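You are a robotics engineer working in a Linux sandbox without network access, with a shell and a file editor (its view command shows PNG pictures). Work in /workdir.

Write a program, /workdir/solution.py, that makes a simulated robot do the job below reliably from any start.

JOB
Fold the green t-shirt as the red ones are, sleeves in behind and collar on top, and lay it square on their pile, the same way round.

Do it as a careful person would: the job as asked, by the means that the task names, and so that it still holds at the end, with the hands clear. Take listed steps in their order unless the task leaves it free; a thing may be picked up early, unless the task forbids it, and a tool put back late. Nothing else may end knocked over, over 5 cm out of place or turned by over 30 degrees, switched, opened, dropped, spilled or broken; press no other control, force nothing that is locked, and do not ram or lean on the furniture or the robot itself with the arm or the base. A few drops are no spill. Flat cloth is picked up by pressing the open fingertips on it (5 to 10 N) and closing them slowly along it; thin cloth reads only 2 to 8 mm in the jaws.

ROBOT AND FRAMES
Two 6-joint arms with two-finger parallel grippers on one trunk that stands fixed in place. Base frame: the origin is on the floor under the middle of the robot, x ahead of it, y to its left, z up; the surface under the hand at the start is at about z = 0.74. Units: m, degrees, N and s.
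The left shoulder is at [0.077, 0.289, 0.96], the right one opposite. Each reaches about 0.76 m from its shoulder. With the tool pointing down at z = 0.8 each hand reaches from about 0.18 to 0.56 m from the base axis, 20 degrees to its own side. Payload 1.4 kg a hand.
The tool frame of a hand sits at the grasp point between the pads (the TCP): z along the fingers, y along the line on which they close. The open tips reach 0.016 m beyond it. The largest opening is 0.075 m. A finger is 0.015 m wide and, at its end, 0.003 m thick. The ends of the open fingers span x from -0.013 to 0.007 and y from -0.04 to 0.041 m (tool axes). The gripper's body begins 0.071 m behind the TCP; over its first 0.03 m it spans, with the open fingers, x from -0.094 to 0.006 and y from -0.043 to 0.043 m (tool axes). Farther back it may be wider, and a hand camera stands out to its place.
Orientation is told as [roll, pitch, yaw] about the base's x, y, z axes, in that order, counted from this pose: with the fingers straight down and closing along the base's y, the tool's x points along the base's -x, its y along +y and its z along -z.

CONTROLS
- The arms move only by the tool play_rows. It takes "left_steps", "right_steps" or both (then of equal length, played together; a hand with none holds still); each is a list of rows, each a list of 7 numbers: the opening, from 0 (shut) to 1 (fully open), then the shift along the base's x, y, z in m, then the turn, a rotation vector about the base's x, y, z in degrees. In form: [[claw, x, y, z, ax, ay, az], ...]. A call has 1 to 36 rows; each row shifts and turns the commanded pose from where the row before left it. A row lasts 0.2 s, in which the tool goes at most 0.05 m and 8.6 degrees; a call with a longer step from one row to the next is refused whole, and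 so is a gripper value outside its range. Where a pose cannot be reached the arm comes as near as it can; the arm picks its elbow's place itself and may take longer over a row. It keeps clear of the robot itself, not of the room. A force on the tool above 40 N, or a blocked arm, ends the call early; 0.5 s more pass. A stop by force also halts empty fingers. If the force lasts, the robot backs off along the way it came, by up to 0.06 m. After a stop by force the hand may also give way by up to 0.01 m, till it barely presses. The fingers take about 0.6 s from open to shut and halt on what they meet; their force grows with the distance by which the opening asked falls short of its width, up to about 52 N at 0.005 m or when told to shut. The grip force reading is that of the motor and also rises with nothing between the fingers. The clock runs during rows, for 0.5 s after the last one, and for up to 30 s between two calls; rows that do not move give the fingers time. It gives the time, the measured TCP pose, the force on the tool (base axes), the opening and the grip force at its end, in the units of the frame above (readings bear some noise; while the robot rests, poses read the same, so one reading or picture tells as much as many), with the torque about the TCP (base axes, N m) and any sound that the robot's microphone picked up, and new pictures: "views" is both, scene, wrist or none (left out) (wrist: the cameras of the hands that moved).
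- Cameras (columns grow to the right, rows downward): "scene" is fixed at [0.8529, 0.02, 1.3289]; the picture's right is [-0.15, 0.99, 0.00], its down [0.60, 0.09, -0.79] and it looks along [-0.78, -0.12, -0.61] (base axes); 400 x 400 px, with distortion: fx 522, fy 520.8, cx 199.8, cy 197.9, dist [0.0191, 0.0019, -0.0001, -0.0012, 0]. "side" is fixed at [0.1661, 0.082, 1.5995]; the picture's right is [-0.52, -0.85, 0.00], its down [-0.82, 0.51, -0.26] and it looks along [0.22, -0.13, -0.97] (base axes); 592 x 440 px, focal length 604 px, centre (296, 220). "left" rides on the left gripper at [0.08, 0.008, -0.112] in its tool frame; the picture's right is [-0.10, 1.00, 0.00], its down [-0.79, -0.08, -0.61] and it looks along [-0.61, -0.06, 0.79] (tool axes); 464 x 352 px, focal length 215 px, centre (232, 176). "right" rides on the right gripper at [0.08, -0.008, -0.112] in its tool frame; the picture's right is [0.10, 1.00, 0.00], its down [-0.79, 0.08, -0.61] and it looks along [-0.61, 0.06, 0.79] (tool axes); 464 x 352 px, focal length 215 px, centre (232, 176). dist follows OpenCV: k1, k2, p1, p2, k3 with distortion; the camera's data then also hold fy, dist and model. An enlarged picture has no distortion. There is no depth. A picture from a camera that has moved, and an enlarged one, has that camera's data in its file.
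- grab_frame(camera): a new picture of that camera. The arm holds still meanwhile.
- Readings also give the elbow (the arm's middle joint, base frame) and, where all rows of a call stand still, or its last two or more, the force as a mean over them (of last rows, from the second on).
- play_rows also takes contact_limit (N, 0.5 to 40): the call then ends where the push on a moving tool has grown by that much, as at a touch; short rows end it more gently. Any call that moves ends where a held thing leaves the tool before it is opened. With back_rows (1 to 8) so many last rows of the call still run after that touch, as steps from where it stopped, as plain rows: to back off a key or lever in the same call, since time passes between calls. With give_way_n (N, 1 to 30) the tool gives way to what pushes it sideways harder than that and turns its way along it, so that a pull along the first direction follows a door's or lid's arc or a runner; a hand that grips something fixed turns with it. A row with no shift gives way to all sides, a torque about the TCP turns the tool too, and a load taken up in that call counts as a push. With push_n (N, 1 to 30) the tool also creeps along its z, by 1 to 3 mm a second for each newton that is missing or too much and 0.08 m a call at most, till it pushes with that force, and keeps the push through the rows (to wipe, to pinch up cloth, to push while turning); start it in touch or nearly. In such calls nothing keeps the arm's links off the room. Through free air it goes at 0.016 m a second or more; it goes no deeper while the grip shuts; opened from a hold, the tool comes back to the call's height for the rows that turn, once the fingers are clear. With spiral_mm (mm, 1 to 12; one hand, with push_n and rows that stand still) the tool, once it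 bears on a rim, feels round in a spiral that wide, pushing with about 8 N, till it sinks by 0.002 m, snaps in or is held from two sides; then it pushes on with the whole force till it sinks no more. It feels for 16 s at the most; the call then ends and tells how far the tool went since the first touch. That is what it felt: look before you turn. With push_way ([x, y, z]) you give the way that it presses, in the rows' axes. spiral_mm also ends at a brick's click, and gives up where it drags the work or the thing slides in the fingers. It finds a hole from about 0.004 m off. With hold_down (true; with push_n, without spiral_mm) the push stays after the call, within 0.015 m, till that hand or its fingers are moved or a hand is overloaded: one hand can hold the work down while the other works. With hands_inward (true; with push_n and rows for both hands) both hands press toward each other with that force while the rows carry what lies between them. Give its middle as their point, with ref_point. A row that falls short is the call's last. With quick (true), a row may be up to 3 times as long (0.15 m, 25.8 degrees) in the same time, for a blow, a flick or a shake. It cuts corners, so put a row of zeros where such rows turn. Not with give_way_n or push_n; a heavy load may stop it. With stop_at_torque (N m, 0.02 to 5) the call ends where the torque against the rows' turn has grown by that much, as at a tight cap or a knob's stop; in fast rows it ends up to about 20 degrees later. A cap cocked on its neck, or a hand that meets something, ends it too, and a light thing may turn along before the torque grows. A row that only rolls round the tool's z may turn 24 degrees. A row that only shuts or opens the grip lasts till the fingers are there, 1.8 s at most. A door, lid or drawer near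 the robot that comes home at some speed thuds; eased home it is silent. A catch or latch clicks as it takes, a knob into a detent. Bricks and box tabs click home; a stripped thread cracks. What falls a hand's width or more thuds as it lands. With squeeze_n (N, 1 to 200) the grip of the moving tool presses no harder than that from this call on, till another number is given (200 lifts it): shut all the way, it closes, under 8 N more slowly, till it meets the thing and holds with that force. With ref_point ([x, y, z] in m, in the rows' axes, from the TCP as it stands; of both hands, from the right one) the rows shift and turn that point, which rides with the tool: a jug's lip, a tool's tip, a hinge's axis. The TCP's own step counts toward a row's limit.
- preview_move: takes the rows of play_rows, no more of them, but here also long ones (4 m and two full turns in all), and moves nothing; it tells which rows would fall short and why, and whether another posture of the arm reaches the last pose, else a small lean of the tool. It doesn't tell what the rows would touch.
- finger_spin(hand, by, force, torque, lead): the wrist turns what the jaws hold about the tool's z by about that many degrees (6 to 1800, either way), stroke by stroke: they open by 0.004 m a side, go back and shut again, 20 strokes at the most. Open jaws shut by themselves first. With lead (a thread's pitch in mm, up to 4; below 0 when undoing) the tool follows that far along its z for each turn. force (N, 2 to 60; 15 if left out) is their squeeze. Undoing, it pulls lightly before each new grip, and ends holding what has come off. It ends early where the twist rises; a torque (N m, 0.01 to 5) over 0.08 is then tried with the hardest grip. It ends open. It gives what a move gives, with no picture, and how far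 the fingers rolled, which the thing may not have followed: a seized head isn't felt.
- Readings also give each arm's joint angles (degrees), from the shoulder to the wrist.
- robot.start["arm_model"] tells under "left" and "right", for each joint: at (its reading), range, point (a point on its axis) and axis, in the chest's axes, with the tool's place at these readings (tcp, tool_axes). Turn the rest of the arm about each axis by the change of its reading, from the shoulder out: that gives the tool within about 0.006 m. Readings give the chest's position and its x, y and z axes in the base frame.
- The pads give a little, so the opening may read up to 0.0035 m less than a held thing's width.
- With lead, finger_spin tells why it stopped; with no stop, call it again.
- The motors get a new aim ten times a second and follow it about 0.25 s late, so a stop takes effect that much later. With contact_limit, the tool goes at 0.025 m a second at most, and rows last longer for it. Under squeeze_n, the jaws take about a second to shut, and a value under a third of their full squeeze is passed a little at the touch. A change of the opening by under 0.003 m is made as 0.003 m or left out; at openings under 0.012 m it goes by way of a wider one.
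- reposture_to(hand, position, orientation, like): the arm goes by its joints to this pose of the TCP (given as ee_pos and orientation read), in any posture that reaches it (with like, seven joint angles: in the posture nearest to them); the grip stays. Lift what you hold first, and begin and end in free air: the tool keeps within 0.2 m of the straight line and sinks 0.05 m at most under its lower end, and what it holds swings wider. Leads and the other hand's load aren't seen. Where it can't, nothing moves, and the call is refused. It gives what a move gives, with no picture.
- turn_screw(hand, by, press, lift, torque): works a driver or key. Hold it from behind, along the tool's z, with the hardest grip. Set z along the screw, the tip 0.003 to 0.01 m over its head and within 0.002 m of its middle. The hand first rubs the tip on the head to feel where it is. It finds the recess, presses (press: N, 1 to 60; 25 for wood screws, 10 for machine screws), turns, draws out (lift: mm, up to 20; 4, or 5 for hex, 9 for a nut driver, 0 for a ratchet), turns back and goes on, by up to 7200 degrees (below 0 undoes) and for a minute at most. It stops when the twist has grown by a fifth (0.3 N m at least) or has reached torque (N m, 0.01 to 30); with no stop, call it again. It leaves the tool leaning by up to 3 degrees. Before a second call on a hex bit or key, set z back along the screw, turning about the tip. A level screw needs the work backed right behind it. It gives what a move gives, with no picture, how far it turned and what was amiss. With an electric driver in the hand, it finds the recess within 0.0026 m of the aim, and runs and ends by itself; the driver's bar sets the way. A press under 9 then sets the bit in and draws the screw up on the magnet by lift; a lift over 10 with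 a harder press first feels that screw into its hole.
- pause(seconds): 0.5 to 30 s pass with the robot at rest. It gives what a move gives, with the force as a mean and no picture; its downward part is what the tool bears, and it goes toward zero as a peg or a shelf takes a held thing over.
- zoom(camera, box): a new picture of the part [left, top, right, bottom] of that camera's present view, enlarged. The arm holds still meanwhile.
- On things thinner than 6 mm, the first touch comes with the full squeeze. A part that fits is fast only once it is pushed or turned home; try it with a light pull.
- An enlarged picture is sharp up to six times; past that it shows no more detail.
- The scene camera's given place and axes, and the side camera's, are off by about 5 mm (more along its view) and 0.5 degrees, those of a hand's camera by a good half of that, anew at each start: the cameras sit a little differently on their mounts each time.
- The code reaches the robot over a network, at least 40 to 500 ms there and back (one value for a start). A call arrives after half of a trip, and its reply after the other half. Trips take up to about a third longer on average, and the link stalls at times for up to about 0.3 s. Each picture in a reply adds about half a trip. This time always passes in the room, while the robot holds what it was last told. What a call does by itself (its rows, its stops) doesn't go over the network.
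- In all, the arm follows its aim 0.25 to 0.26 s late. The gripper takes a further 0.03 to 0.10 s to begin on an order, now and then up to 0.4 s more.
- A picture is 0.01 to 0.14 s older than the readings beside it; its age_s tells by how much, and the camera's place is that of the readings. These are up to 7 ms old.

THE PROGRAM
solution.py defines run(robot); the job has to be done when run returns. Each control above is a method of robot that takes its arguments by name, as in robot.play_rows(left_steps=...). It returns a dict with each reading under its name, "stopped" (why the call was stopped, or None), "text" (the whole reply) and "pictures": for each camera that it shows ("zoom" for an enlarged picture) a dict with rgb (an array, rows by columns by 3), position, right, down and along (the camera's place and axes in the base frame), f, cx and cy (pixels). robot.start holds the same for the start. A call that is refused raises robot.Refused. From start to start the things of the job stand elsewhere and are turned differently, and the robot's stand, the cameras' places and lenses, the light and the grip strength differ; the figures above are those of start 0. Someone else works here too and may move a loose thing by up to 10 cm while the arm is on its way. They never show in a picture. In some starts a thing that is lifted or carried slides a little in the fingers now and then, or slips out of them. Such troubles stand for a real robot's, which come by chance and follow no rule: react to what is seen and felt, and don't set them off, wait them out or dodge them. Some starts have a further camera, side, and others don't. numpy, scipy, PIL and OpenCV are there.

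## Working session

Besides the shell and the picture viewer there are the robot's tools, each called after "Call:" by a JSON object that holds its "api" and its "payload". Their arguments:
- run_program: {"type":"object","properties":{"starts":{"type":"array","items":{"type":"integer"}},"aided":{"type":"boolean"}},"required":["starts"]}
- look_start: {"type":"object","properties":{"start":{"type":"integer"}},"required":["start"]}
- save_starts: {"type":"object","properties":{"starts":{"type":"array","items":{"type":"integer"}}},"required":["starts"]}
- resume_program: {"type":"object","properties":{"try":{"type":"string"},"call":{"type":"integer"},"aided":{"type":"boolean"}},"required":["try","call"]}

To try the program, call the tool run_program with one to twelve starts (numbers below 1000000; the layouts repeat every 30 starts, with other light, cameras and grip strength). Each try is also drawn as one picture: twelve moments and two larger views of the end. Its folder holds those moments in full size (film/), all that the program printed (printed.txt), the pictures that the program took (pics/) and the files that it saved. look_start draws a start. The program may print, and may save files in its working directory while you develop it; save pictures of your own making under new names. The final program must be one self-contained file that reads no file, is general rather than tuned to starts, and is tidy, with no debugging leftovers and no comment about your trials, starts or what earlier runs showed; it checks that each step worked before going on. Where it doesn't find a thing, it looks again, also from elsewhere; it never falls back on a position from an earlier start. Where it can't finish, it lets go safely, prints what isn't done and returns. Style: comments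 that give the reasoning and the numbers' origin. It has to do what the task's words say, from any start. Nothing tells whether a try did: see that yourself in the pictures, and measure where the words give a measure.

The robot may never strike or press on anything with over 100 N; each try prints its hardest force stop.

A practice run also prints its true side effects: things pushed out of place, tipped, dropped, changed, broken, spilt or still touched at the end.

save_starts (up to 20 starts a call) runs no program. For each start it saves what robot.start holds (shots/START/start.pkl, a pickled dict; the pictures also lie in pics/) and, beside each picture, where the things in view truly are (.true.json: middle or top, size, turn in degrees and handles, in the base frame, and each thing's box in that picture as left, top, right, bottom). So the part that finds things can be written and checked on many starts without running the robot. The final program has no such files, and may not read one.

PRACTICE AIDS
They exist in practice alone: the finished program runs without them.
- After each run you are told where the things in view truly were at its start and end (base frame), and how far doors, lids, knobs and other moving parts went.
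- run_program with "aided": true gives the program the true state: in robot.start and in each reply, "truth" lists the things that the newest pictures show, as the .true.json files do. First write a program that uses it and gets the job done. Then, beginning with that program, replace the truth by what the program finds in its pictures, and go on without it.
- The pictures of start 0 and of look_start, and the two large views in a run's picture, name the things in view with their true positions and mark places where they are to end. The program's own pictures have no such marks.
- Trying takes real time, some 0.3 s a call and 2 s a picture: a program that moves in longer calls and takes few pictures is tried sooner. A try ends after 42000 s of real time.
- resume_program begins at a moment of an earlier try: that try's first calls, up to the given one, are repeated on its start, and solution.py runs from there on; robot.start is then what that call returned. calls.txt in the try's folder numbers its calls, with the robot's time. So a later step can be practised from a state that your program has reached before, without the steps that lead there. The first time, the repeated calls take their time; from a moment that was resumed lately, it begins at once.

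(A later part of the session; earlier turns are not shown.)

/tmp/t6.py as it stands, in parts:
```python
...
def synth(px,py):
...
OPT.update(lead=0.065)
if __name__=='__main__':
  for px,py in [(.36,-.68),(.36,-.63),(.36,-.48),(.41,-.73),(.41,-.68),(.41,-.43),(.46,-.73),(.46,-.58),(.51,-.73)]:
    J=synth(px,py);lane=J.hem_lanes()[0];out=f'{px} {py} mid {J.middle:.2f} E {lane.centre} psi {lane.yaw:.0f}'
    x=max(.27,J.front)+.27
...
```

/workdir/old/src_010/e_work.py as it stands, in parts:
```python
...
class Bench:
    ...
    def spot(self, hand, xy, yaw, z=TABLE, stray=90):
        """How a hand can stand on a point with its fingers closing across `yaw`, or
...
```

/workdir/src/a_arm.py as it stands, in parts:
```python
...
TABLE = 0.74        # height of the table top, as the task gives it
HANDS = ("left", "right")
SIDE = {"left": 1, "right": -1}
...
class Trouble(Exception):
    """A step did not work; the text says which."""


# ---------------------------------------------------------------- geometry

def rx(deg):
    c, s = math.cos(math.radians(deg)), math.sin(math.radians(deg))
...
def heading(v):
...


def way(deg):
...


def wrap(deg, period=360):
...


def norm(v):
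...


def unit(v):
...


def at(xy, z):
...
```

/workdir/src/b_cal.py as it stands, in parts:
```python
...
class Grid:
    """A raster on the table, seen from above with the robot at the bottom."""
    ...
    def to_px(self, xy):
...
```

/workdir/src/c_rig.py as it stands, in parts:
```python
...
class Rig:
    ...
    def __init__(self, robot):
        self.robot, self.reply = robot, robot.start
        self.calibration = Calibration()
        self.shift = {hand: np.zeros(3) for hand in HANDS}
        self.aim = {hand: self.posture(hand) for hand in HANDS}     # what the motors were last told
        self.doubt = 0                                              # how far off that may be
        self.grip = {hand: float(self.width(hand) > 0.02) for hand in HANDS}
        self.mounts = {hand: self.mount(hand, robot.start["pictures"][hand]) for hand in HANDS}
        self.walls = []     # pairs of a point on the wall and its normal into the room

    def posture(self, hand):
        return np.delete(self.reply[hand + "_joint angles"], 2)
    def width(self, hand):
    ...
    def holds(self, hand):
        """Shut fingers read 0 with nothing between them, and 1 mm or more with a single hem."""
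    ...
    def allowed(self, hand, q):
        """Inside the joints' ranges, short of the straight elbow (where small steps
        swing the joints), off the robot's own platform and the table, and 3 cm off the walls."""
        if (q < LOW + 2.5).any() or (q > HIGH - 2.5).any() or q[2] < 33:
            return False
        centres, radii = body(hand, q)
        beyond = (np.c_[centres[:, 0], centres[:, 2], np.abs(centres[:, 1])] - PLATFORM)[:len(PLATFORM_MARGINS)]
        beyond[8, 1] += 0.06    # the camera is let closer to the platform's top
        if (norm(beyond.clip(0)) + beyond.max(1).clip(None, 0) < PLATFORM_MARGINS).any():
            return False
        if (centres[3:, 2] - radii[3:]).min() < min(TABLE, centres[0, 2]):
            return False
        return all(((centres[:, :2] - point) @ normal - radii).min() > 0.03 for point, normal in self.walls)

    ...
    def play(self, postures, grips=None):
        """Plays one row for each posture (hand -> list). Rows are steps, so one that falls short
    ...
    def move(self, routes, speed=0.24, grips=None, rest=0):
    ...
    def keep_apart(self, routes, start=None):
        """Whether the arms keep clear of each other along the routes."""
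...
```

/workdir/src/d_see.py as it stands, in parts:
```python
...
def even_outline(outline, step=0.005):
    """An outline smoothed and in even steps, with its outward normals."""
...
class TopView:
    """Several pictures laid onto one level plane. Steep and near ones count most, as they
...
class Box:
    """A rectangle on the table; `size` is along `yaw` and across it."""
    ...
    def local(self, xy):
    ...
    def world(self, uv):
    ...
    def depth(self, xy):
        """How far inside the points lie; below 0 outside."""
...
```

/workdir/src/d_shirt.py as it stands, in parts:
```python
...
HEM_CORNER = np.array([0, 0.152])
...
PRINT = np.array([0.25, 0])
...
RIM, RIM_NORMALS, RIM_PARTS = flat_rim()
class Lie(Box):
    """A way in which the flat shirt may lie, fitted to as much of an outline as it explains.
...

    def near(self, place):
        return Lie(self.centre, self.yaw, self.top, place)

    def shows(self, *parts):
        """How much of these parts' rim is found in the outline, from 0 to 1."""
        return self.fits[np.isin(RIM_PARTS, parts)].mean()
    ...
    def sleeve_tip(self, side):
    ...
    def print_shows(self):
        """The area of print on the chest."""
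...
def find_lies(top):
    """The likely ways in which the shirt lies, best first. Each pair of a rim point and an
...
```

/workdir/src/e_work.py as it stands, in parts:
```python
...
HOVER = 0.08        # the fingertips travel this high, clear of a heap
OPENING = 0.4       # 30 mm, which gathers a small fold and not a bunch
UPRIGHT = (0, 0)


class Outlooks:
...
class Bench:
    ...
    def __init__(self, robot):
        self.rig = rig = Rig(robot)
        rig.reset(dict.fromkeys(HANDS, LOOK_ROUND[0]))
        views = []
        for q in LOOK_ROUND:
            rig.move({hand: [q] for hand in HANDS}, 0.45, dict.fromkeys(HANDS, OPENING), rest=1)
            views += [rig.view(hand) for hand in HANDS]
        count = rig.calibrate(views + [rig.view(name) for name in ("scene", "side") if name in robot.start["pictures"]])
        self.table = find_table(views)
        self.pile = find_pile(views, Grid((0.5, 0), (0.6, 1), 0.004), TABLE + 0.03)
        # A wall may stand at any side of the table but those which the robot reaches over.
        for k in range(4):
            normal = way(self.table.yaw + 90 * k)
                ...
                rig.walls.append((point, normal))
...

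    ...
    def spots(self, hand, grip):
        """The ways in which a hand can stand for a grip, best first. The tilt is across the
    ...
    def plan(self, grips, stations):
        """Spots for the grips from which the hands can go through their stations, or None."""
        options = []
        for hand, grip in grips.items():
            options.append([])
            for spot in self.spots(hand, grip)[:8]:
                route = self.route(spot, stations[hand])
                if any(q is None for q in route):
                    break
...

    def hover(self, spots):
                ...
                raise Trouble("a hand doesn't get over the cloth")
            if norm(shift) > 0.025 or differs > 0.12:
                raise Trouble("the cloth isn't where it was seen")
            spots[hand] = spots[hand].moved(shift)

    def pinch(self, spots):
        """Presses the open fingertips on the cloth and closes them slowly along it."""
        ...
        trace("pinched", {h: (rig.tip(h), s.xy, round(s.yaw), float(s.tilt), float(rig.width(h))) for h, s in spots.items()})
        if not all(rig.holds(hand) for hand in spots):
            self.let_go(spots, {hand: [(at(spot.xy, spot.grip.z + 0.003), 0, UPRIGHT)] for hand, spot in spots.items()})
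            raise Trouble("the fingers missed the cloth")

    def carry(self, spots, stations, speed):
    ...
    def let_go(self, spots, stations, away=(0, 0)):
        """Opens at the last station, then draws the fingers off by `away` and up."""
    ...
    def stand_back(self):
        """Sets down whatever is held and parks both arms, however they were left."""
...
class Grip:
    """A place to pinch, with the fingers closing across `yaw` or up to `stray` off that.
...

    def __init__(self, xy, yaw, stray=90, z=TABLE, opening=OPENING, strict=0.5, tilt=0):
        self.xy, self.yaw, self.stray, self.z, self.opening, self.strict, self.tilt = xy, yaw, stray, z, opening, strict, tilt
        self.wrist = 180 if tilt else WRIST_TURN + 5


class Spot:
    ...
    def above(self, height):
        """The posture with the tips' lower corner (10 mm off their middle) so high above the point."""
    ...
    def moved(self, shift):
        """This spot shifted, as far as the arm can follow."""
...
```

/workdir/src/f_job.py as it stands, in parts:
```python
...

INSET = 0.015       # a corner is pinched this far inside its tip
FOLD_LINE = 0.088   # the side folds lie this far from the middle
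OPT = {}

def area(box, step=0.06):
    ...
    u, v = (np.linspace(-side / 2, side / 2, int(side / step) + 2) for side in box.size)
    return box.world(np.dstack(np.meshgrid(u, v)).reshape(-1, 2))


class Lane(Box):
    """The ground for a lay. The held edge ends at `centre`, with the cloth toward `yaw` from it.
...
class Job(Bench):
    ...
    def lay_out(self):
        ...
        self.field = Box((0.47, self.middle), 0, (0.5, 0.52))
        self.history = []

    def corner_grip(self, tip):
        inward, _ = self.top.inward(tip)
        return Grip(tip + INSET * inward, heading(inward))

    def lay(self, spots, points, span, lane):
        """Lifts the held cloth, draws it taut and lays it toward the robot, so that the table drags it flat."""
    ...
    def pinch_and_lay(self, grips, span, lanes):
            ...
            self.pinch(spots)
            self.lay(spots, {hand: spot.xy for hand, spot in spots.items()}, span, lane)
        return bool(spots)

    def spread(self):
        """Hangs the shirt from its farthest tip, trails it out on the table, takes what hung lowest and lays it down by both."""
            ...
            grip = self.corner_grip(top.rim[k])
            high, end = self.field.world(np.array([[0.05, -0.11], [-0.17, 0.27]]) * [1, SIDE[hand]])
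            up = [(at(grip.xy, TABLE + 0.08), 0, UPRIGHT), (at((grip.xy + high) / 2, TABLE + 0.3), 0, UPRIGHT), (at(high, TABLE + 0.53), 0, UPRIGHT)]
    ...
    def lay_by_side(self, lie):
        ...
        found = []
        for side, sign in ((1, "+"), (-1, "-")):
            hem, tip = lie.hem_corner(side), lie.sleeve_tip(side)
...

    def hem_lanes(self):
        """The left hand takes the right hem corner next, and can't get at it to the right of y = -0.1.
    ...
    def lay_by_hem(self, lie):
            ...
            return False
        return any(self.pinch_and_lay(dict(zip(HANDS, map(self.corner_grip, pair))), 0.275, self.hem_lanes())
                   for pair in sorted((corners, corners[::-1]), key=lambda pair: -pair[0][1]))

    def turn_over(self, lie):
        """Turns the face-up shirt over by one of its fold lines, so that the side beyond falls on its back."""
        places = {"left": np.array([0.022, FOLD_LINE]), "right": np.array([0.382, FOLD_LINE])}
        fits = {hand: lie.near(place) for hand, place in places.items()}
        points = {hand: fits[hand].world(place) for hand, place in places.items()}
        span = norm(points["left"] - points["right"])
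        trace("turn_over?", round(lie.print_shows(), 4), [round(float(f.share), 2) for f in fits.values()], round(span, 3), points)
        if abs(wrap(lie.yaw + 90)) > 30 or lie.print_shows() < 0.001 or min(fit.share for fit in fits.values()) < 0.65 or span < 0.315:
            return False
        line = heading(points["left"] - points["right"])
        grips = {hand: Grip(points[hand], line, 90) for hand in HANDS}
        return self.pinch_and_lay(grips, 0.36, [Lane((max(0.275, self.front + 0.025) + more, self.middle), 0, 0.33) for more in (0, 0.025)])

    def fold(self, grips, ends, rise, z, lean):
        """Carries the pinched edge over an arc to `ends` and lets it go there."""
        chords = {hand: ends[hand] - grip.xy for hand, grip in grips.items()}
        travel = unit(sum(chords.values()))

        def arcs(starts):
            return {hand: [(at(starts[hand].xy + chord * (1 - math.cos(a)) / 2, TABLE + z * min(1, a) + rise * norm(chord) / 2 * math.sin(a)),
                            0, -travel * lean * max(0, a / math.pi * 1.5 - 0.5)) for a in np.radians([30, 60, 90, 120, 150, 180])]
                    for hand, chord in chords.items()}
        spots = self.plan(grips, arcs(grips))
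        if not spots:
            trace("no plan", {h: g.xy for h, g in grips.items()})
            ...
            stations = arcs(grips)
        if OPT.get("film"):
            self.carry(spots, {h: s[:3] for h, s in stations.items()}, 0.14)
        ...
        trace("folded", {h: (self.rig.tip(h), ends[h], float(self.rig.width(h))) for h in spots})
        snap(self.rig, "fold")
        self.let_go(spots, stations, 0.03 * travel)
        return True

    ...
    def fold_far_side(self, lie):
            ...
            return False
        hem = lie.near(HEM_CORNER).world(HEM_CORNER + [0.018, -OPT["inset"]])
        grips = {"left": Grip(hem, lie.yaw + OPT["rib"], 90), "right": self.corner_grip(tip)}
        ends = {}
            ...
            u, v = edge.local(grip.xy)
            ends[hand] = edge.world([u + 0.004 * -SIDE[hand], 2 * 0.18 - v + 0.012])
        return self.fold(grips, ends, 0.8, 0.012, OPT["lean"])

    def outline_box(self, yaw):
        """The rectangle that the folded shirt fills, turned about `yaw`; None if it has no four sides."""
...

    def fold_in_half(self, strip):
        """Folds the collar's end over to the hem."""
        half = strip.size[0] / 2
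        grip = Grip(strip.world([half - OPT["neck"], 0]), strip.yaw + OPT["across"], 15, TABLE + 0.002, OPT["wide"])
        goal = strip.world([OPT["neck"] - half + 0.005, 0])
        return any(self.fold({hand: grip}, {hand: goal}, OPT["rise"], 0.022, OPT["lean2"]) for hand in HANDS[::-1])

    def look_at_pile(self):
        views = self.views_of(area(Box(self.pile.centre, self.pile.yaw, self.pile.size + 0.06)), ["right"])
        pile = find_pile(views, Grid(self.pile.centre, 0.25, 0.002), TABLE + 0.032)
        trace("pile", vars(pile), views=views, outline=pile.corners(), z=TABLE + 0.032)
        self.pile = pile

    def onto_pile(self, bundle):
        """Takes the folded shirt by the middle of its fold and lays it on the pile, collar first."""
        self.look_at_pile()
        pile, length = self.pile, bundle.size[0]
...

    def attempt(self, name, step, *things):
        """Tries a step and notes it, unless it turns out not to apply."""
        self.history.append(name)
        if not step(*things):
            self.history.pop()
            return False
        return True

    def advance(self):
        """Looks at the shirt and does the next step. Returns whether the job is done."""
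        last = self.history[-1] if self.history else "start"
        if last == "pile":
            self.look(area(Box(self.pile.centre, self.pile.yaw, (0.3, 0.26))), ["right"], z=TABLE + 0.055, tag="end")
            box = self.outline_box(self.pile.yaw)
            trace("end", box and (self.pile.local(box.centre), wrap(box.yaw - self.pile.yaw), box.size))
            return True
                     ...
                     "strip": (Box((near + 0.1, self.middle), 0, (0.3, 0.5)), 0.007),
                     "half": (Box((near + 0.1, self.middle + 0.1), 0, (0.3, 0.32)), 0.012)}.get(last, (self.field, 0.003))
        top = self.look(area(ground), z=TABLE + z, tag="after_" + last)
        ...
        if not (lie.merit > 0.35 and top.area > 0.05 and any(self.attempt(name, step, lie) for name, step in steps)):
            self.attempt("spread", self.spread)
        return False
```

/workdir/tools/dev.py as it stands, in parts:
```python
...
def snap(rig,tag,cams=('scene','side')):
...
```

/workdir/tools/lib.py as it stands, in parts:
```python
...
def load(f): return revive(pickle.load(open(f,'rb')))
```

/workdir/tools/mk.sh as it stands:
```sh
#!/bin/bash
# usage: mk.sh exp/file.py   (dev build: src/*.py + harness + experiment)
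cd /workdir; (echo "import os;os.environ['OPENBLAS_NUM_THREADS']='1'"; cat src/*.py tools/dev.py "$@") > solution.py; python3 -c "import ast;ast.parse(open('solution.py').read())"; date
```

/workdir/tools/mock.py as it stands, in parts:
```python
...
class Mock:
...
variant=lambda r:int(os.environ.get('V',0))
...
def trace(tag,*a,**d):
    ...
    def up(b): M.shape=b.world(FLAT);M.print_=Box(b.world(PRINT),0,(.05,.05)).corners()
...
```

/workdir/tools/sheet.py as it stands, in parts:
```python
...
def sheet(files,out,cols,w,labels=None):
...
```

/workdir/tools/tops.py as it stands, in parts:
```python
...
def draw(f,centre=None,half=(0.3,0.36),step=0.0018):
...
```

View /workdir/v/a.png

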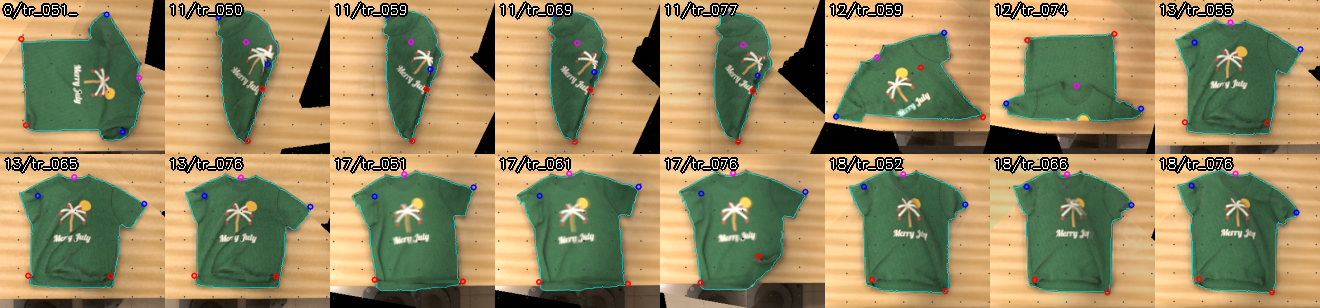

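```bash
cd /workdir && cp -r src old/src_017 && python3 - <<'E'
def sub(f,a,b,n=1):
    s=open(f).read();assert s.count(a)>=1,(f,a);open(f,'w').write(s.replace(a,b) if n==0 else s.replace(a,b,n))
sub('src/a_arm.py','''    """A step did not work; the text says which."""
''','''    """A step did not work; the text says which."""


class Miss(Trouble):
    """The cloth was not taken up. It lies as it did, and the hands are above it."""
''')
sub('src/c_rig.py',"""        self.walls = []     # pairs of a point on the wall and its normal into the room
""","""        self.walls = []     # pairs of a point on the wall and its normal into the room
        self.block = None   # the pile's Box and the height of its top
""")
sub('src/c_rig.py',"""        return all(((centres[:, :2] - point)""","""        if self.block and ((self.block[0].depth(centres) > -radii) & (centres[:, 2] - radii < self.block[1]))[3:].any():
            return False
        return all(((centres[:, :2] - point)""")
sub('src/c_rig.py',"off the robot's own platform and the table, and","off the robot's own platform, the table and the pile, and")
sub('src/e_work.py',"""        # A wall may stand""","""        rig.block = self.pile, PILE_TOP
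        # A wall may stand""")
sub('src/e_work.py',"""UPRIGHT = (0, 0)
""","""UPRIGHT = (0, 0)
PILE_TOP = TABLE + 0.042
""")
sub('src/e_work.py',"""            if norm(shift) > 0.025 or differs > 0.12:
                raise Trouble("the cloth isn't where it was seen")
            spots[hand] = spots[hand].moved(shift)
""","""            # From so close by, the edges of a thick fold seem up to 15 mm out of place.
            thick = self.top.z > TABLE + 0.01
            if norm(shift) > 0.025 + 0.01 * thick or differs > 0.12 + 0.08 * thick:
                raise Miss("the cloth isn't where it was seen")
            if not thick:
                spots[hand] = spots[hand].moved(shift)
""")
sub('src/e_work.py',"""        if not all(rig.holds(hand) for hand in spots):
            self.let_go(spots, {hand: [(at(spot.xy, spot.grip.z + 0.003), 0, UPRIGHT)] for hand, spot in spots.items()})
            raise Trouble("the fingers missed the cloth")
""","""        if any(rig.width(hand) < spot.grip.least for hand, spot in spots.items()):
            rig.play({hand: [spot.above(height) for height in (0, 0, 0.002, 0.006, 0.02, 0.05, HOVER)] for hand, spot in spots.items()},
                     {hand: spot.grip.opening for hand, spot in spots.items()})
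            raise Miss("the fingers missed the cloth")
""")
sub('src/e_work.py',"""opening=OPENING, strict=0.5, tilt=0):
        self.xy, self.yaw, self.stray, self.z, self.opening, self.strict, self.tilt = xy, yaw, stray, z, opening, strict, tilt
""","""opening=OPENING, strict=0.5, tilt=0, least=0.001):
        self.xy, self.yaw, self.stray, self.z, self.opening, self.strict, self.tilt = xy, yaw, stray, z, opening, strict, tilt
        self.least = least
""")
sub('src/e_work.py',"""        for hand, grip in grips.items():
            options.append([])
""","""        for hand, grip in grips.items():
            if self.table.depth(grip.xy) < 0.012:
                return None
            options.append([])
""")
sub('src/d_shirt.py',"""    def near(self, place):
        return Lie(self.centre, self.yaw, self.top, place)
""","""    def near(self, place):
        \"\"\"The fit round one place. A pleat across the chest brings the two ends up to 9 cm closer.\"\"\"
        slides = np.array([0, 0.03, 0.06, 0.09]) * np.sign(PRINT[0] - place[0])
        return max((Lie(self.world([slide, 0]), self.yaw, self.top, place) for slide in slides), key=lambda fit: fit.share)
""")
E
cat > /tmp/t11.py <<'E'
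exec(open('/workdir/tools/tops.py').read().split("if __name__")[0])
ims=[];names=[]
for f in sorted(glob.glob('runs/015_*/tr_*_after_side.pkl')):
    d=load(f);g=Grid((0.45,0),(0.42,0.75),0.003);top=TopView(d['views'],g);lie=find_lies(top)[0]
    if abs(wrap(lie.yaw+90))>35: continue
    o=d['outline'];c=(o.max(0)+o.min(0))/2;im=draw(f,c,(0.27,0.29),0.002);G=Grid(c,(0.27,0.29),0.002);s=''
    P=[]
    for place,col in (((0.016,.088),(0,0,255)),((.382,.088),(255,0,255))):
        fit=lie.near(np.array(place));p=fit.world(place);P.append(p)
        k=norm(RIM-place)<.17
        for q in G.to_px(fit.world(RIM[k])): cv2.circle(im,tuple(q.round().astype(int).tolist()),1,col,-1)
        cv2.drawMarker(im,tuple(G.to_px(p).round().astype(int).tolist()),(255,255,255),1,10,2);s+=f' {fit.share:.2f}'
    ims.append(im);names.append(f.split('start')[1].split('/')[0]+s+f' {norm(P[0]-P[1]):.2f}')
print(len(ims));sheet(ims,'v/a.png',7,190,names)
E
python3 /tmp/t11.py
```

```text
31
```

View /workdir/v/a.png

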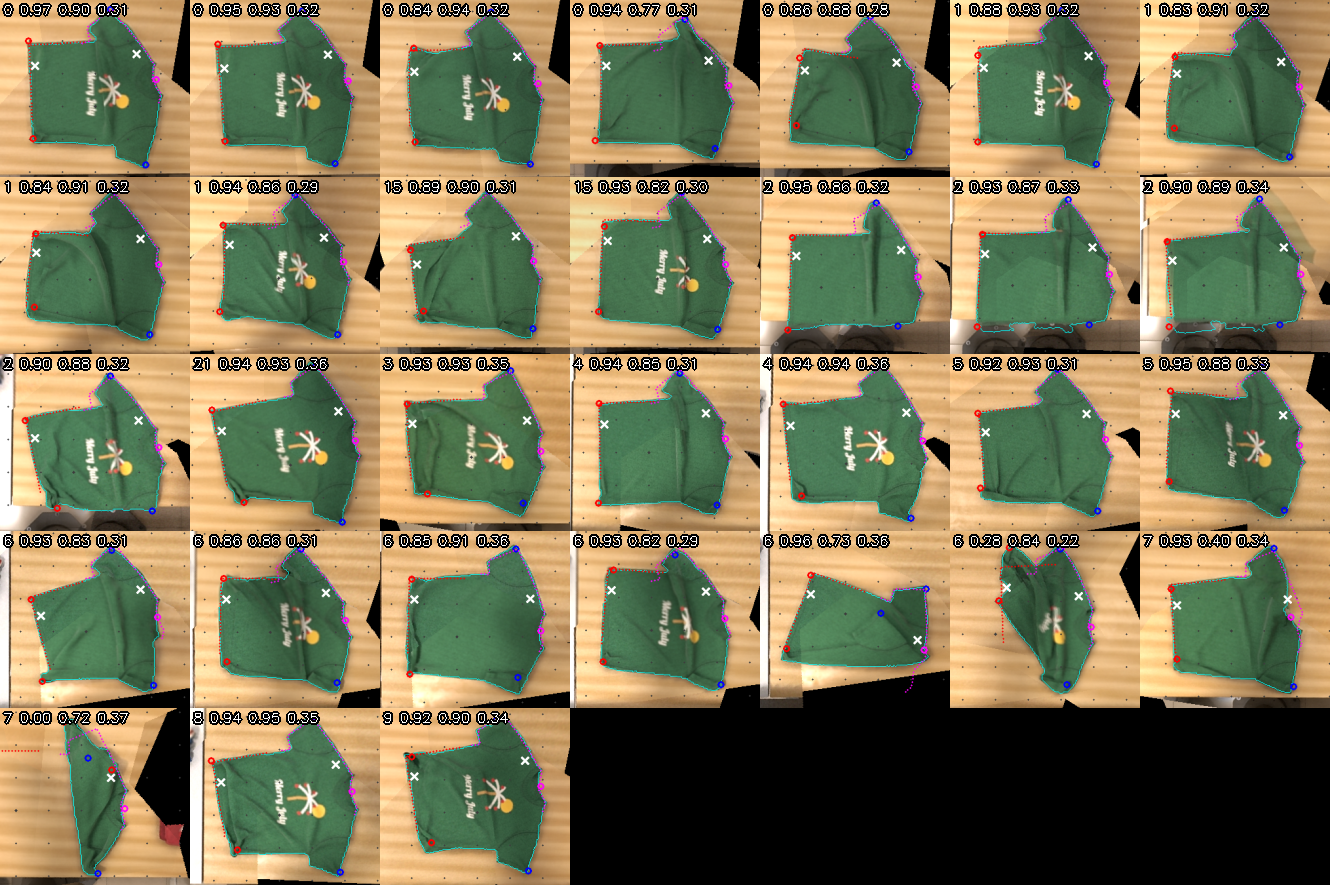

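```bash
cd /workdir && python3 - <<'E'
import re
f='src/f_job.py'
s=open(f).read()
def sub(a,b):
    global s
    assert a in s,a
    s=s.replace(a,b,1)
def between(a,b,new):
    global s
    i=s.index(a);j=s.index(b,i) if b else len(s);s=s[:i]+new+s[j:]
sub("INSET = 0.015       # a corner is pinched this far inside its tip","INSET = 0.021       # a corner is pinched this far inside its tip, where it is wider than the jaws")
sub("        self.history = []\n","        self.history, self.misses = [], 0\n")
sub("return Grip(tip + INSET * inward, heading(inward))","return Grip(tip + (INSET + 0.006 * min(self.misses, 2)) * inward, heading(inward))")
sub("self.lay(spots, {hand: spot.xy for hand, spot in spots.items()}, span, lane)","self.lay(spots, {hand: grip.xy for hand, grip in grips.items()}, span, lane)")
between("    def spread(self):","            high, end = self.field",'''    def spread(self, lie):
        """Hangs the shirt from a tip, trails it out on the table, takes what hung lowest and lays it down by both.
        Below a sleeve hangs the other sleeve or the opposite hem corner, and both lay the shirt open."""
        rig, top = self.rig, self.top
        reach = norm(top.rim - top.grid.xy[top.shirt].mean(0))
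        tips = [k for k in np.argsort(-reach) if reach[k] >= np.roll(reach, 8 - k)[:17].max()]
        tips = list(top.rim[np.roll(tips, 1 - self.history.count("spread"))])
        if lie.merit > 0.5 and self.history[-3:] != ["spread"] * 3:
            tips = [lie.sleeve_tip(side) for side, sign in SIGNS if lie.shows("sleeve" + sign, "shoulder" + sign) > 0.5] + tips
        for hand, tip in itertools.product(HANDS[::-1], (tip for tip in tips if tip is not None)):
            grip = self.corner_grip(tip)
''')
sub('for side, sign in ((1, "+"), (-1, "-")):','for side, sign in SIGNS:')
sub('OPT = {}','SIGNS = ((1, "+"), (-1, "-"))\nOPT = {}')
sub('''        return any(self.pinch_and_lay(dict(zip(HANDS, map(self.corner_grip, pair))), 0.275, self.hem_lanes())
                   for pair in sorted((corners, corners[::-1]), key=lambda pair: -pair[0][1]))
''','''        # With side 1 in the left hand, the shirt comes down with the same face up.
        pairs = (corners, corners[::-1]) if lie.print_shows() > 0.001 else (corners[::-1], corners)
        return any(self.pinch_and_lay(dict(zip(HANDS, map(self.corner_grip, pair))), 0.27, self.hem_lanes())
                   for pair in pairs if pair[0][1] > pair[1][1] - 0.1)
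''')
between("    def turn_over(self, lie):","    def fold(self",'''    def turn_over(self, lie):
        """Turns the face-up shirt over by one of its fold lines, so that the side beyond falls on its back."""
        places = {"left": np.array([OPT["hem"][0], FOLD_LINE]), "right": np.array([0.382, FOLD_LINE])}
        if abs(wrap(lie.yaw + 90)) > 35 or lie.print_shows() < 0.001:
            return False
        fits = {hand: lie.near(place) for hand, place in places.items()}
        points = {hand: fits[hand].world(place) for hand, place in places.items()}
        span = norm(points["left"] - points["right"])
        trace("turn_over?", round(lie.print_shows(), 4), [round(float(f.share), 2) for f in fits.values()], round(span, 3), points)
        if min(fit.share for fit in fits.values()) < 0.78 or span < 0.27:
            return False
        # The hem is open. One finger goes down beside it, so that front and back are both pushed into
        # the jaws, where they read 3 mm or more; the front alone reads 2 mm.
        grips = {"left": Grip(points["left"], fits["left"].yaw + 90, 15, opening=OPT["hem"][1], least=0.0026 if self.misses < 2 else 0.001),
                 "right": Grip(points["right"], fits["right"].yaw, 90)}
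        return self.pinch_and_lay(grips, 0.345, [Lane((max(0.275, self.front + 0.025) + more, self.middle), 0, 0.33) for more in (0, 0.025)])

''')
between("    def fold(self","        spots = self.plan(grips, arcs(grips))",'''    def fold(self, grips, ends, rise, z, lean):
        """Carries the pinched edge over an arc to `ends` and lets it go there."""
        chords = {hand: ends[hand] - grip.xy for hand, grip in grips.items()}
        travel = unit(sum(chords.values()))

        def arcs(starts):
            return {hand: [(at(starts[hand].xy + chord * (1 - math.cos(a)) / 2, TABLE + z * min(1, a) + rise * norm(chord) / 2 * math.sin(a)), 0,
                            grips[hand].tilt * way(grips[hand].yaw) - travel * lean * max(0, a / math.pi * 1.5 - 0.5))
                           for a in np.radians([30, 60, 90, 120, 150, 180])]
                    for hand, chord in chords.items()}
''')
sub('''        if OPT.get("film"):''','''        if OPT.get("film") and z > 0.015:''')
sub('''        snap(self.rig, "fold")
''','''        snap(self.rig, "fold", ("scene", "side") + HANDS * (z > 0.015))
''')
sub('''            ends[hand] = edge.world([u + 0.004 * -SIDE[hand], 2 * 0.18 - v + 0.012])
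''','''            ends[hand] = edge.world([u + 0.004 * -SIDE[hand], 2 * 0.185 - v + OPT["slack"][hand]])
''')
sub('''        return self.fold(grips, ends, 0.8, 0.012, OPT["lean"])''','''        return self.fold(grips, ends, 0.8, 0.012, 20)''')
sub('''hem = lie.near(HEM_CORNER).world(HEM_CORNER + [0.018, -OPT["inset"]])''','''hem = lie.near(HEM_CORNER).world(HEM_CORNER + [0.02, -0.016 - 0.005 * min(self.misses, 2)])''')
sub('''Grip(hem, lie.yaw + OPT["rib"], 90)''','''Grip(hem, lie.yaw, 90)''')
sub('''        return box

    def fold_in_half''','''        wide = lambda u: np.ptp(box.local(top.rim)[np.abs(box.local(top.rim)[:, 0] - u) < 0.01, 1]).round(3)
        trace("widths", [float(wide(k * box.size[0])) for k in (-0.4, -0.2, 0, 0.2, 0.4)])
        return box

    def fold_in_half''')
between("    def fold_in_half(self","    def look_at_pile",'''    def fold_in_half(self, strip):
        """Folds the collar's end over to the hem by its two corners. They are only 15 cm
        apart, so each hand leans toward its own side and the two pass each other."""
        rim = strip.local(self.top.rim)
        corners = []
        for side in (-1, 1):
            v = side * ((side * rim[np.abs(rim[:, 0] - strip.size[0] / 2 + 0.05) < 0.02, 1]).max() - 0.013 - 0.004 * min(self.misses, 2))
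            corners.append(np.array([rim[np.abs(rim[:, 1] - v) < 0.006, 0].max() - OPT["neck"], v]))
        for pair, tilt in itertools.product((corners, corners[::-1]), (30, 36)):
            grips = {hand: Grip(strip.world(corner), strip.yaw + 90 - 90 * SIDE[hand], 15, opening=0.45, tilt=tilt) for hand, corner in zip(HANDS, pair)}
            ends = {hand: strip.world(corner * [-1, 1] + [OPT["over"], 0]) for hand, corner in zip(HANDS, pair)}
            if self.fold(grips, ends, OPT["rise"], 0.025, 0):
                return True
        return False

''')
sub('''        self.pile = pile
''','''        self.pile = pile
        self.rig.block = pile, PILE_TOP
''')
between("    def onto_pile(self","    def attempt(self",'''    def tow_path(self, bundle, hitch, straight):
        """Places and turns of the hitch that bring the folded shirt square onto the pile, the last part `straight`.
        Towed cloth follows as a trailer does: a point 16 cm behind the hitch only ever moves toward it."""
        axle = hitch - 0.16 * unit(hitch)
        first, last = way(bundle.yaw + heading(hitch)), way(self.pile.yaw + heading(hitch))
        end = self.pile.world(axle)
        a, b, t = bundle.world(axle), end - straight * last, np.linspace(0, 1, 80)[:, None]
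        curves = []
        for ahead, behind in itertools.product((0.05, 0.1, 0.15, 0.2, 0.3, 0.4), repeat=2):
            p, q = a + ahead * first, b - behind * last
            track = (1 - t)**3 * a + 3 * t * (1 - t) * ((1 - t) * p + t * q) + t**3 * b
            facing = unit((1 - t)**2 * (p - a) + 2 * t * (1 - t) * (q - p) + t * t * (b - q))
            curves.append(((norm(np.diff(facing, axis=0)) / norm(np.diff(track, axis=0))).max(), track, facing))
        bend, track, facing = min(curves, key=lambda curve: curve[0])
        places = np.vstack([track + 0.16 * facing, end + 0.16 * last])
        turns = [wrap(heading(v) - heading(first)) for v in (*facing, last)]
        gone = np.r_[0, np.cumsum(norm(np.diff(places, axis=0)))]
        stops = np.linspace(0, gone[-1], math.ceil(gone[-1] / 0.03) + 1)
        trace("tow", straight, round(math.degrees(math.atan(0.16 * bend))), round(gone[-1], 2))
        return np.array([np.interp(stops, gone, x) for x in places.T]).T, np.interp(stops, gone, turns)

    def onto_pile(self, bundle):
        """Tows the folded shirt by a corner of its fold over the table and up onto the pile.
        Hung from one hand it would fall into a tent, and the other hand doesn't reach that far."""
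        self.look_at_pile()
        inset, along, opening = OPT["hitch"]
        hitch = (inset - bundle.size / 2) * [along, 1]
        grip = Grip(bundle.world(hitch), bundle.yaw + heading(hitch) + OPT["across"], 15, TABLE + 0.003, opening, strict=0.2)
        for straight in np.arange(OPT["straight"], -0.01, -0.04):
            places, turns = self.tow_path(bundle, hitch, straight)
            high = PILE_TOP + OPT["lift"]
            heights = np.interp(-self.pile.depth(places), [0.02, 0.12], [high, TABLE + 0.025])
            heights[0] = TABLE + 0.015
            heights[-3:] = np.linspace(high, PILE_TOP + 0.014, 4)[1:]
            stations = {"right": [(at(xy, z), turn, UPRIGHT) for xy, z, turn in zip(places, heights, turns)]}
            spots = self.plan({"right": grip}, stations)
            if spots:
                break
        else:
            trace("no plan", grip.xy)
            return False
        self.pinch(spots)
        on = int(np.argmax(self.pile.depth(places) > 0))
        cuts = [0, on - 4, on + 1, (on + 1 + len(places)) // 2, len(places)]
        for a, b in zip(cuts, cuts[1:]):
            self.carry(spots, {"right": stations["right"][a:b]}, 0.12)
            if a == 0:
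                self.watch()
            snap(self.rig, "tow", ("side", "left", "right"))
        trace("carried", self.rig.tip("right"), places[-1], float(self.rig.width("right")))
        self.let_go(spots, stations, 0.015 * way(self.pile.yaw + heading(hitch)))
        return True

    def watch(self):
        q = self.rig.reach("left", np.array([0.3, max(-0.05, self.pile.centre[1] + 0.5), 0.93]), -75, 25 * way(-75))
        if q is not None and self.rig.keep_apart({"left": [q]}):
            self.rig.move({"left": [q]}, 0.45)

''')
between("    def attempt(self","    def advance(self",'''    def attempt(self, name, step, *things):
        """Tries a step and notes it, unless it turns out not to apply or misses the cloth."""
        self.history.append(name)
        try:
            done = step(*things)
        except Miss:
            self.history.pop()
            self.misses += 1
            raise
        if not done:
            self.history.pop()
        self.misses *= not done
        return done

''')
sub('''            box = self.outline_box(self.pile.yaw)
''','''            box = self.outline_box(self.pile.yaw) if len(self.top.rim) else None
            self.rig.travel({"right": self.rig.reach("right", at(self.pile.world([-0.1, 0.22]), 0.86), -70, 20 * way(-70))}, rest=1)
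            snap(self.rig, "end", ("side", "right"))
''')
sub('''self.attempt("spread", self.spread)''','''self.attempt("spread", self.spread, lie)''')
sub('''"half": (Box((near + 0.1, self.middle + 0.1), 0, (0.3, 0.32)), 0.012)}''','''"half": (Box((near + 0.1, self.middle + 0.1), 0, (0.3, 0.32)), 0.015)}''')
open(f,'w').write(s)
E
cat > exp/e11.py <<'E'
TOW = {  # start: hitch (inset, along, opening), across, straight, lift
    0: ((0.022, 1, 0.6), 90, 0.24, 0.015), 3: ((0.022, 1, 0.6), 90, 0.24, 0.04), 12: ((0.022, 1, 0.6), 90, 0.08, 0.015),
    15: ((0.022, 1, 0.6), 90, 0.08, 0.04), 21: ((0.022, 1, 0.6), 90, 0.16, 0.025), 24: ((0.025, 0, 0.7), 90, 0.24, 0.05),
    1: ((0.025, 0.5, 0.7), 90, 0.2, 0.03), 9: ((0.03, 1, 0.6), 0, 0.16, 0.025), 5: ((0.022, 1, 0.6), 90, 0.24, 0.025),
    4: ((0.03, 1, 0.7), 90, 0.16, 0.025), 8: ((0.022, 1, 0.6), 90, 0.0, 0.025), 13: ((0.022, 1, 0.6), 90, 0.24, 0.065)}
@guarded
def run(robot):
    V=variant(robot);K=list(TOW).index(V) if V in TOW else 0
    hitch,across,straight,lift=TOW.get(V,TOW[0])
    OPT.update(lead=(0.065,0.025)[K%2],hem=((0.016,0.55),(0.012,0.45))[K//2%2],slack={'left':0.025,'right':0.045},
               neck=(0.015,0.026)[K//4%2],rise=(0.6,0.8,0.7)[K%3],over=0.0,hitch=hitch,across=across,straight=straight,lift=lift,film=1)
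    J=Job(robot);trace('variant',OPT)
    for n in range(14):
        if len(J.history)>=9 and J.history[-1] not in ('over','strip','half','pile'): break
        try:
            if J.advance(): return
        except Miss as t: trace('MISS',t)
        except Trouble as t:
            trace('TROUBLE',t);snap(J.rig,'trouble');J.stand_back()
E
tools/mk.sh exp/e11.py; for v in 0 12 24 1 9; do V=$v python3 tools/mock.py 0 2>&1 | tail -3; grep -h "# tow\|no plan\|TROUB\|MISS\|Error\|# end" /tmp/mock/log.txt | cut -c1-150| tr '\n' ' '; echo; done
```

```text
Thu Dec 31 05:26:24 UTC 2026
time 178.0 calls 152 cpu 6.194522872
   # no plan {'left': array([ 0.288, -0.189]), 'right': array([ 0.436, -0.192])}    # no plan {'left': array([ 0.288, -0.189]), 'right': array([ 0.436, -0.192])}    # tow 0.24 68 1.03    # tow 0.19999999999999998 64 0.97    # end 1 0.0358    # end (array([-0.002,  0.004]), np.float64(-0.0882432760893721), array([0.205, 0.169])) 
time 177.0 calls 152 cpu 6.223399941
   # no plan {'left': array([ 0.288, -0.189]), 'right': array([ 0.436, -0.192])}    # no plan {'left': array([ 0.288, -0.189]), 'right': array([ 0.436, -0.192])}    # tow 0.08 52 0.8    # end 1 0.0358    # end (array([-0.002,  0.004]), np.float64(-0.0882432760893721), array([0.205, 0.169])) 
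time 174.79999999999998 calls 152 cpu 6.603711134
   # no plan {'left': array([ 0.288, -0.178]), 'right': array([ 0.436, -0.181])}    # no plan {'left': array([ 0.288, -0.178]), 'right': array([ 0.436, -0.181])}    # tow 0.24 53 0.6    # end 1 0.0358    # end (array([-0.002,  0.004]), np.float64(-0.0882432760893721), array([0.205, 0.169])) 
time 176.4 calls 152 cpu 6.773822658
   # no plan {'left': array([ 0.288, -0.178]), 'right': array([ 0.436, -0.181])}    # no plan {'left': array([ 0.288, -0.178]), 'right': array([ 0.436, -0.181])}    # tow 0.2 58 0.8    # end 1 0.0358    # end (array([-0.002,  0.004]), np.float64(-0.0882432760893721), array([0.205, 0.169])) 
time 177.60000000000002 calls 152 cpu 6.754495429
   # no plan {'left': array([ 0.288, -0.178]), 'right': array([ 0.436, -0.181])}    # no plan {'left': array([ 0.288, -0.178]), 'right': array([ 0.436, -0.181])}    # tow 0.16 62 0.93    # end 1 0.0358    # end (array([-0.002,  0.004]), np.float64(-0.0882432760893721), array([0.205, 0.169])) 
```

```bash
cd /workdir && cat > /tmp/t12.py <<'E'
exec(open('/tmp/t6.py').read().split("if __name__")[0])
class Stop(Exception): pass
def stop(spots): raise Stop(spots)
OPT.update(neck=.02,over=0,rise=.7,hitch=(.022,1,.6),across=90,straight=.24,lift=.025)
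class Top: pass
msgs=[]
def trace(*a,**k): msgs.append(a)
LAYS=[(.36,-.68),(.36,-.63),(.36,-.48),(.41,-.73),(.41,-.68),(.41,-.58),(.41,-.43),(.46,-.73),(.46,-.58),(.51,-.73)]
def mk(px,py):
    J=synth(px,py);J.rig.block=J.pile,PILE_TOP;J.pinch=stop;J.look_at_pile=lambda:0;return J
if __name__=='__main__':
 for px,py in LAYS:
  J=mk(px,py);out=f'{px} {py} mid {J.middle:.2f} '
  near=max(.275,J.front+.025)-.008
  for dy,T,w in ((-.012,0,.185),(-.03,-5,.17),(.01,5,.17),(0,0,.16)):
    strip=Box((near+w/2,J.middle+dy),-90+T,(.417,w));J.top=Top();J.top.rim=even_outline(strip.corners())[0];msgs.clear()
    try: J.fold_in_half(strip);out+=' NO'
    except Stop as e: sp=e.args[0];out+=f' ok{len(msgs)}({sp["left"].tilt:.0f},{sp["right"].tilt:.0f})'
  b=Box((near+.092,J.middle+.09),90,(.215,.185));msgs.clear()
  try: J.onto_pile(b);out+=' tow NO'
  except Stop as e: out+=f' tow {msgs[-1]}'
  print(out.replace('np.float64',''))
E
python3 /tmp/t12.py
```

```text
0.36 -0.68 mid -0.03  ok0(30,30) ok0(30,30) ok0(30,30) NO tow ('tow', (0.24), 44, (1.11))
0.36 -0.63 mid 0.00  ok0(30,30) ok0(30,30) ok0(30,30) NO tow ('tow', (0.24), 46, (1.1))
0.36 -0.48 mid 0.00  ok0(30,30) ok0(30,30) ok0(30,30) NO tow ('tow', (0.24), 60, (0.98))
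0.41 -0.73 mid -0.08  ok0(34,30) ok0(36,30) ok0(30,30) NO tow ('tow', (0.19999999999999998), 43, (1.09))
0.41 -0.68 mid -0.03  ok0(30,30) ok0(30,30) ok0(30,30) NO tow ('tow', (0.24), 48, (1.14))
0.41 -0.58 mid 0.00  ok0(30,30) ok0(30,30) ok0(30,30) NO tow ('tow', (0.24), 52, (1.11))
0.41 -0.43 mid 0.00  ok2(36,30) ok2(42,30) ok0(30,30) NO tow ('tow', (0.24), 66, (1.01))
0.46 -0.73 mid -0.08  ok0(34,30) ok0(36,30) ok0(30,30) NO tow ('tow', (0.11999999999999997), 39, (1.04))
0.46 -0.58 mid 0.00  ok0(30,30) ok0(30,30) ok0(30,30) NO tow ('tow', (0.15999999999999998), 48, (1.05))
0.51 -0.73 mid -0.08  ok0(40,30) ok0(42,30) ok0(38,30) NO tow ('tow', (0.07999999999999996), 36, (1.0))
```

```bash
cd /workdir && python3 - <<'E'
f='src/f_job.py'
s=open(f).read()
i=s.index("        corners = []\n");j=s.index("        for pair, tilt in")
s=s[:i]+'''        end = rim[np.abs(rim[:, 0] - strip.size[0] / 2 + 0.05) < 0.02, 1]
        apart = max(0.14, np.ptp(end) - 0.026 - 0.008 * min(self.misses, 2))
        corners = [np.array([rim[np.abs(rim[:, 1] - v + 0.004 * np.sign(v)) < 0.006, 0].max(initial=0) - OPT["neck"], v])
                   for v in (end.min() + end.max()) / 2 + np.array([-apart, apart]) / 2]
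'''+s[j:]
open(f,'w').write(s)
E
python3 /tmp/t12.py | cut -c1-80; tools/mk.sh exp/e11.py; for v in 3 4; do V=$v python3 tools/mock.py 9 2>&1 | tail -3; grep -h "# tow\|no plan\|TROUB\|MISS\|Error\|# end" /tmp/mock/log.txt | cut -c1-150| tr '\n' ' '; echo; done
```

```text
0.36 -0.68 mid -0.03  ok0(30,30) ok0(30,30) ok0(30,30) ok0(30,30) tow ('tow', (0
0.36 -0.63 mid 0.00  ok0(30,30) ok0(30,30) ok0(30,30) ok0(30,30) tow ('tow', (0.
0.36 -0.48 mid 0.00  ok0(30,30) ok0(30,30) ok0(30,30) ok0(30,30) tow ('tow', (0.
0.41 -0.73 mid -0.08  ok0(34,30) ok0(36,30) ok0(30,30) ok0(30,30) tow ('tow', (0
0.41 -0.68 mid -0.03  ok0(30,30) ok0(30,30) ok0(30,30) ok0(30,30) tow ('tow', (0
0.41 -0.58 mid 0.00  ok0(30,30) ok0(30,30) ok0(30,30) ok0(30,30) tow ('tow', (0.
0.41 -0.43 mid 0.00  ok2(36,30) ok2(42,30) ok0(30,30) ok3(36,36) tow ('tow', (0.
0.46 -0.73 mid -0.08  ok0(34,30) ok0(36,30) ok0(30,30) ok0(30,30) tow ('tow', (0
0.46 -0.58 mid 0.00  ok0(30,30) ok0(30,30) ok0(30,30) ok0(30,30) tow ('tow', (0.
0.51 -0.73 mid -0.08  ok0(40,30) ok0(42,30) ok0(38,30) ok0(37,30) tow ('tow', (0
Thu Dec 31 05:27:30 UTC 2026
time 177.59999999999997 calls 152 cpu 5.678921807
   # tow 0.24 61 1.0    # end 1 0.036    # end (array([-0.001,  0.002]), np.float64(-0.019362475779956867), array([0.204, 0.171])) 
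time 176.2 calls 152 cpu 6.907913693
   # tow 0.16 54 0.91    # end 1 0.036    # end (array([-0.001,  0.002]), np.float64(-0.019362475779956867), array([0.204, 0.171])) 
```

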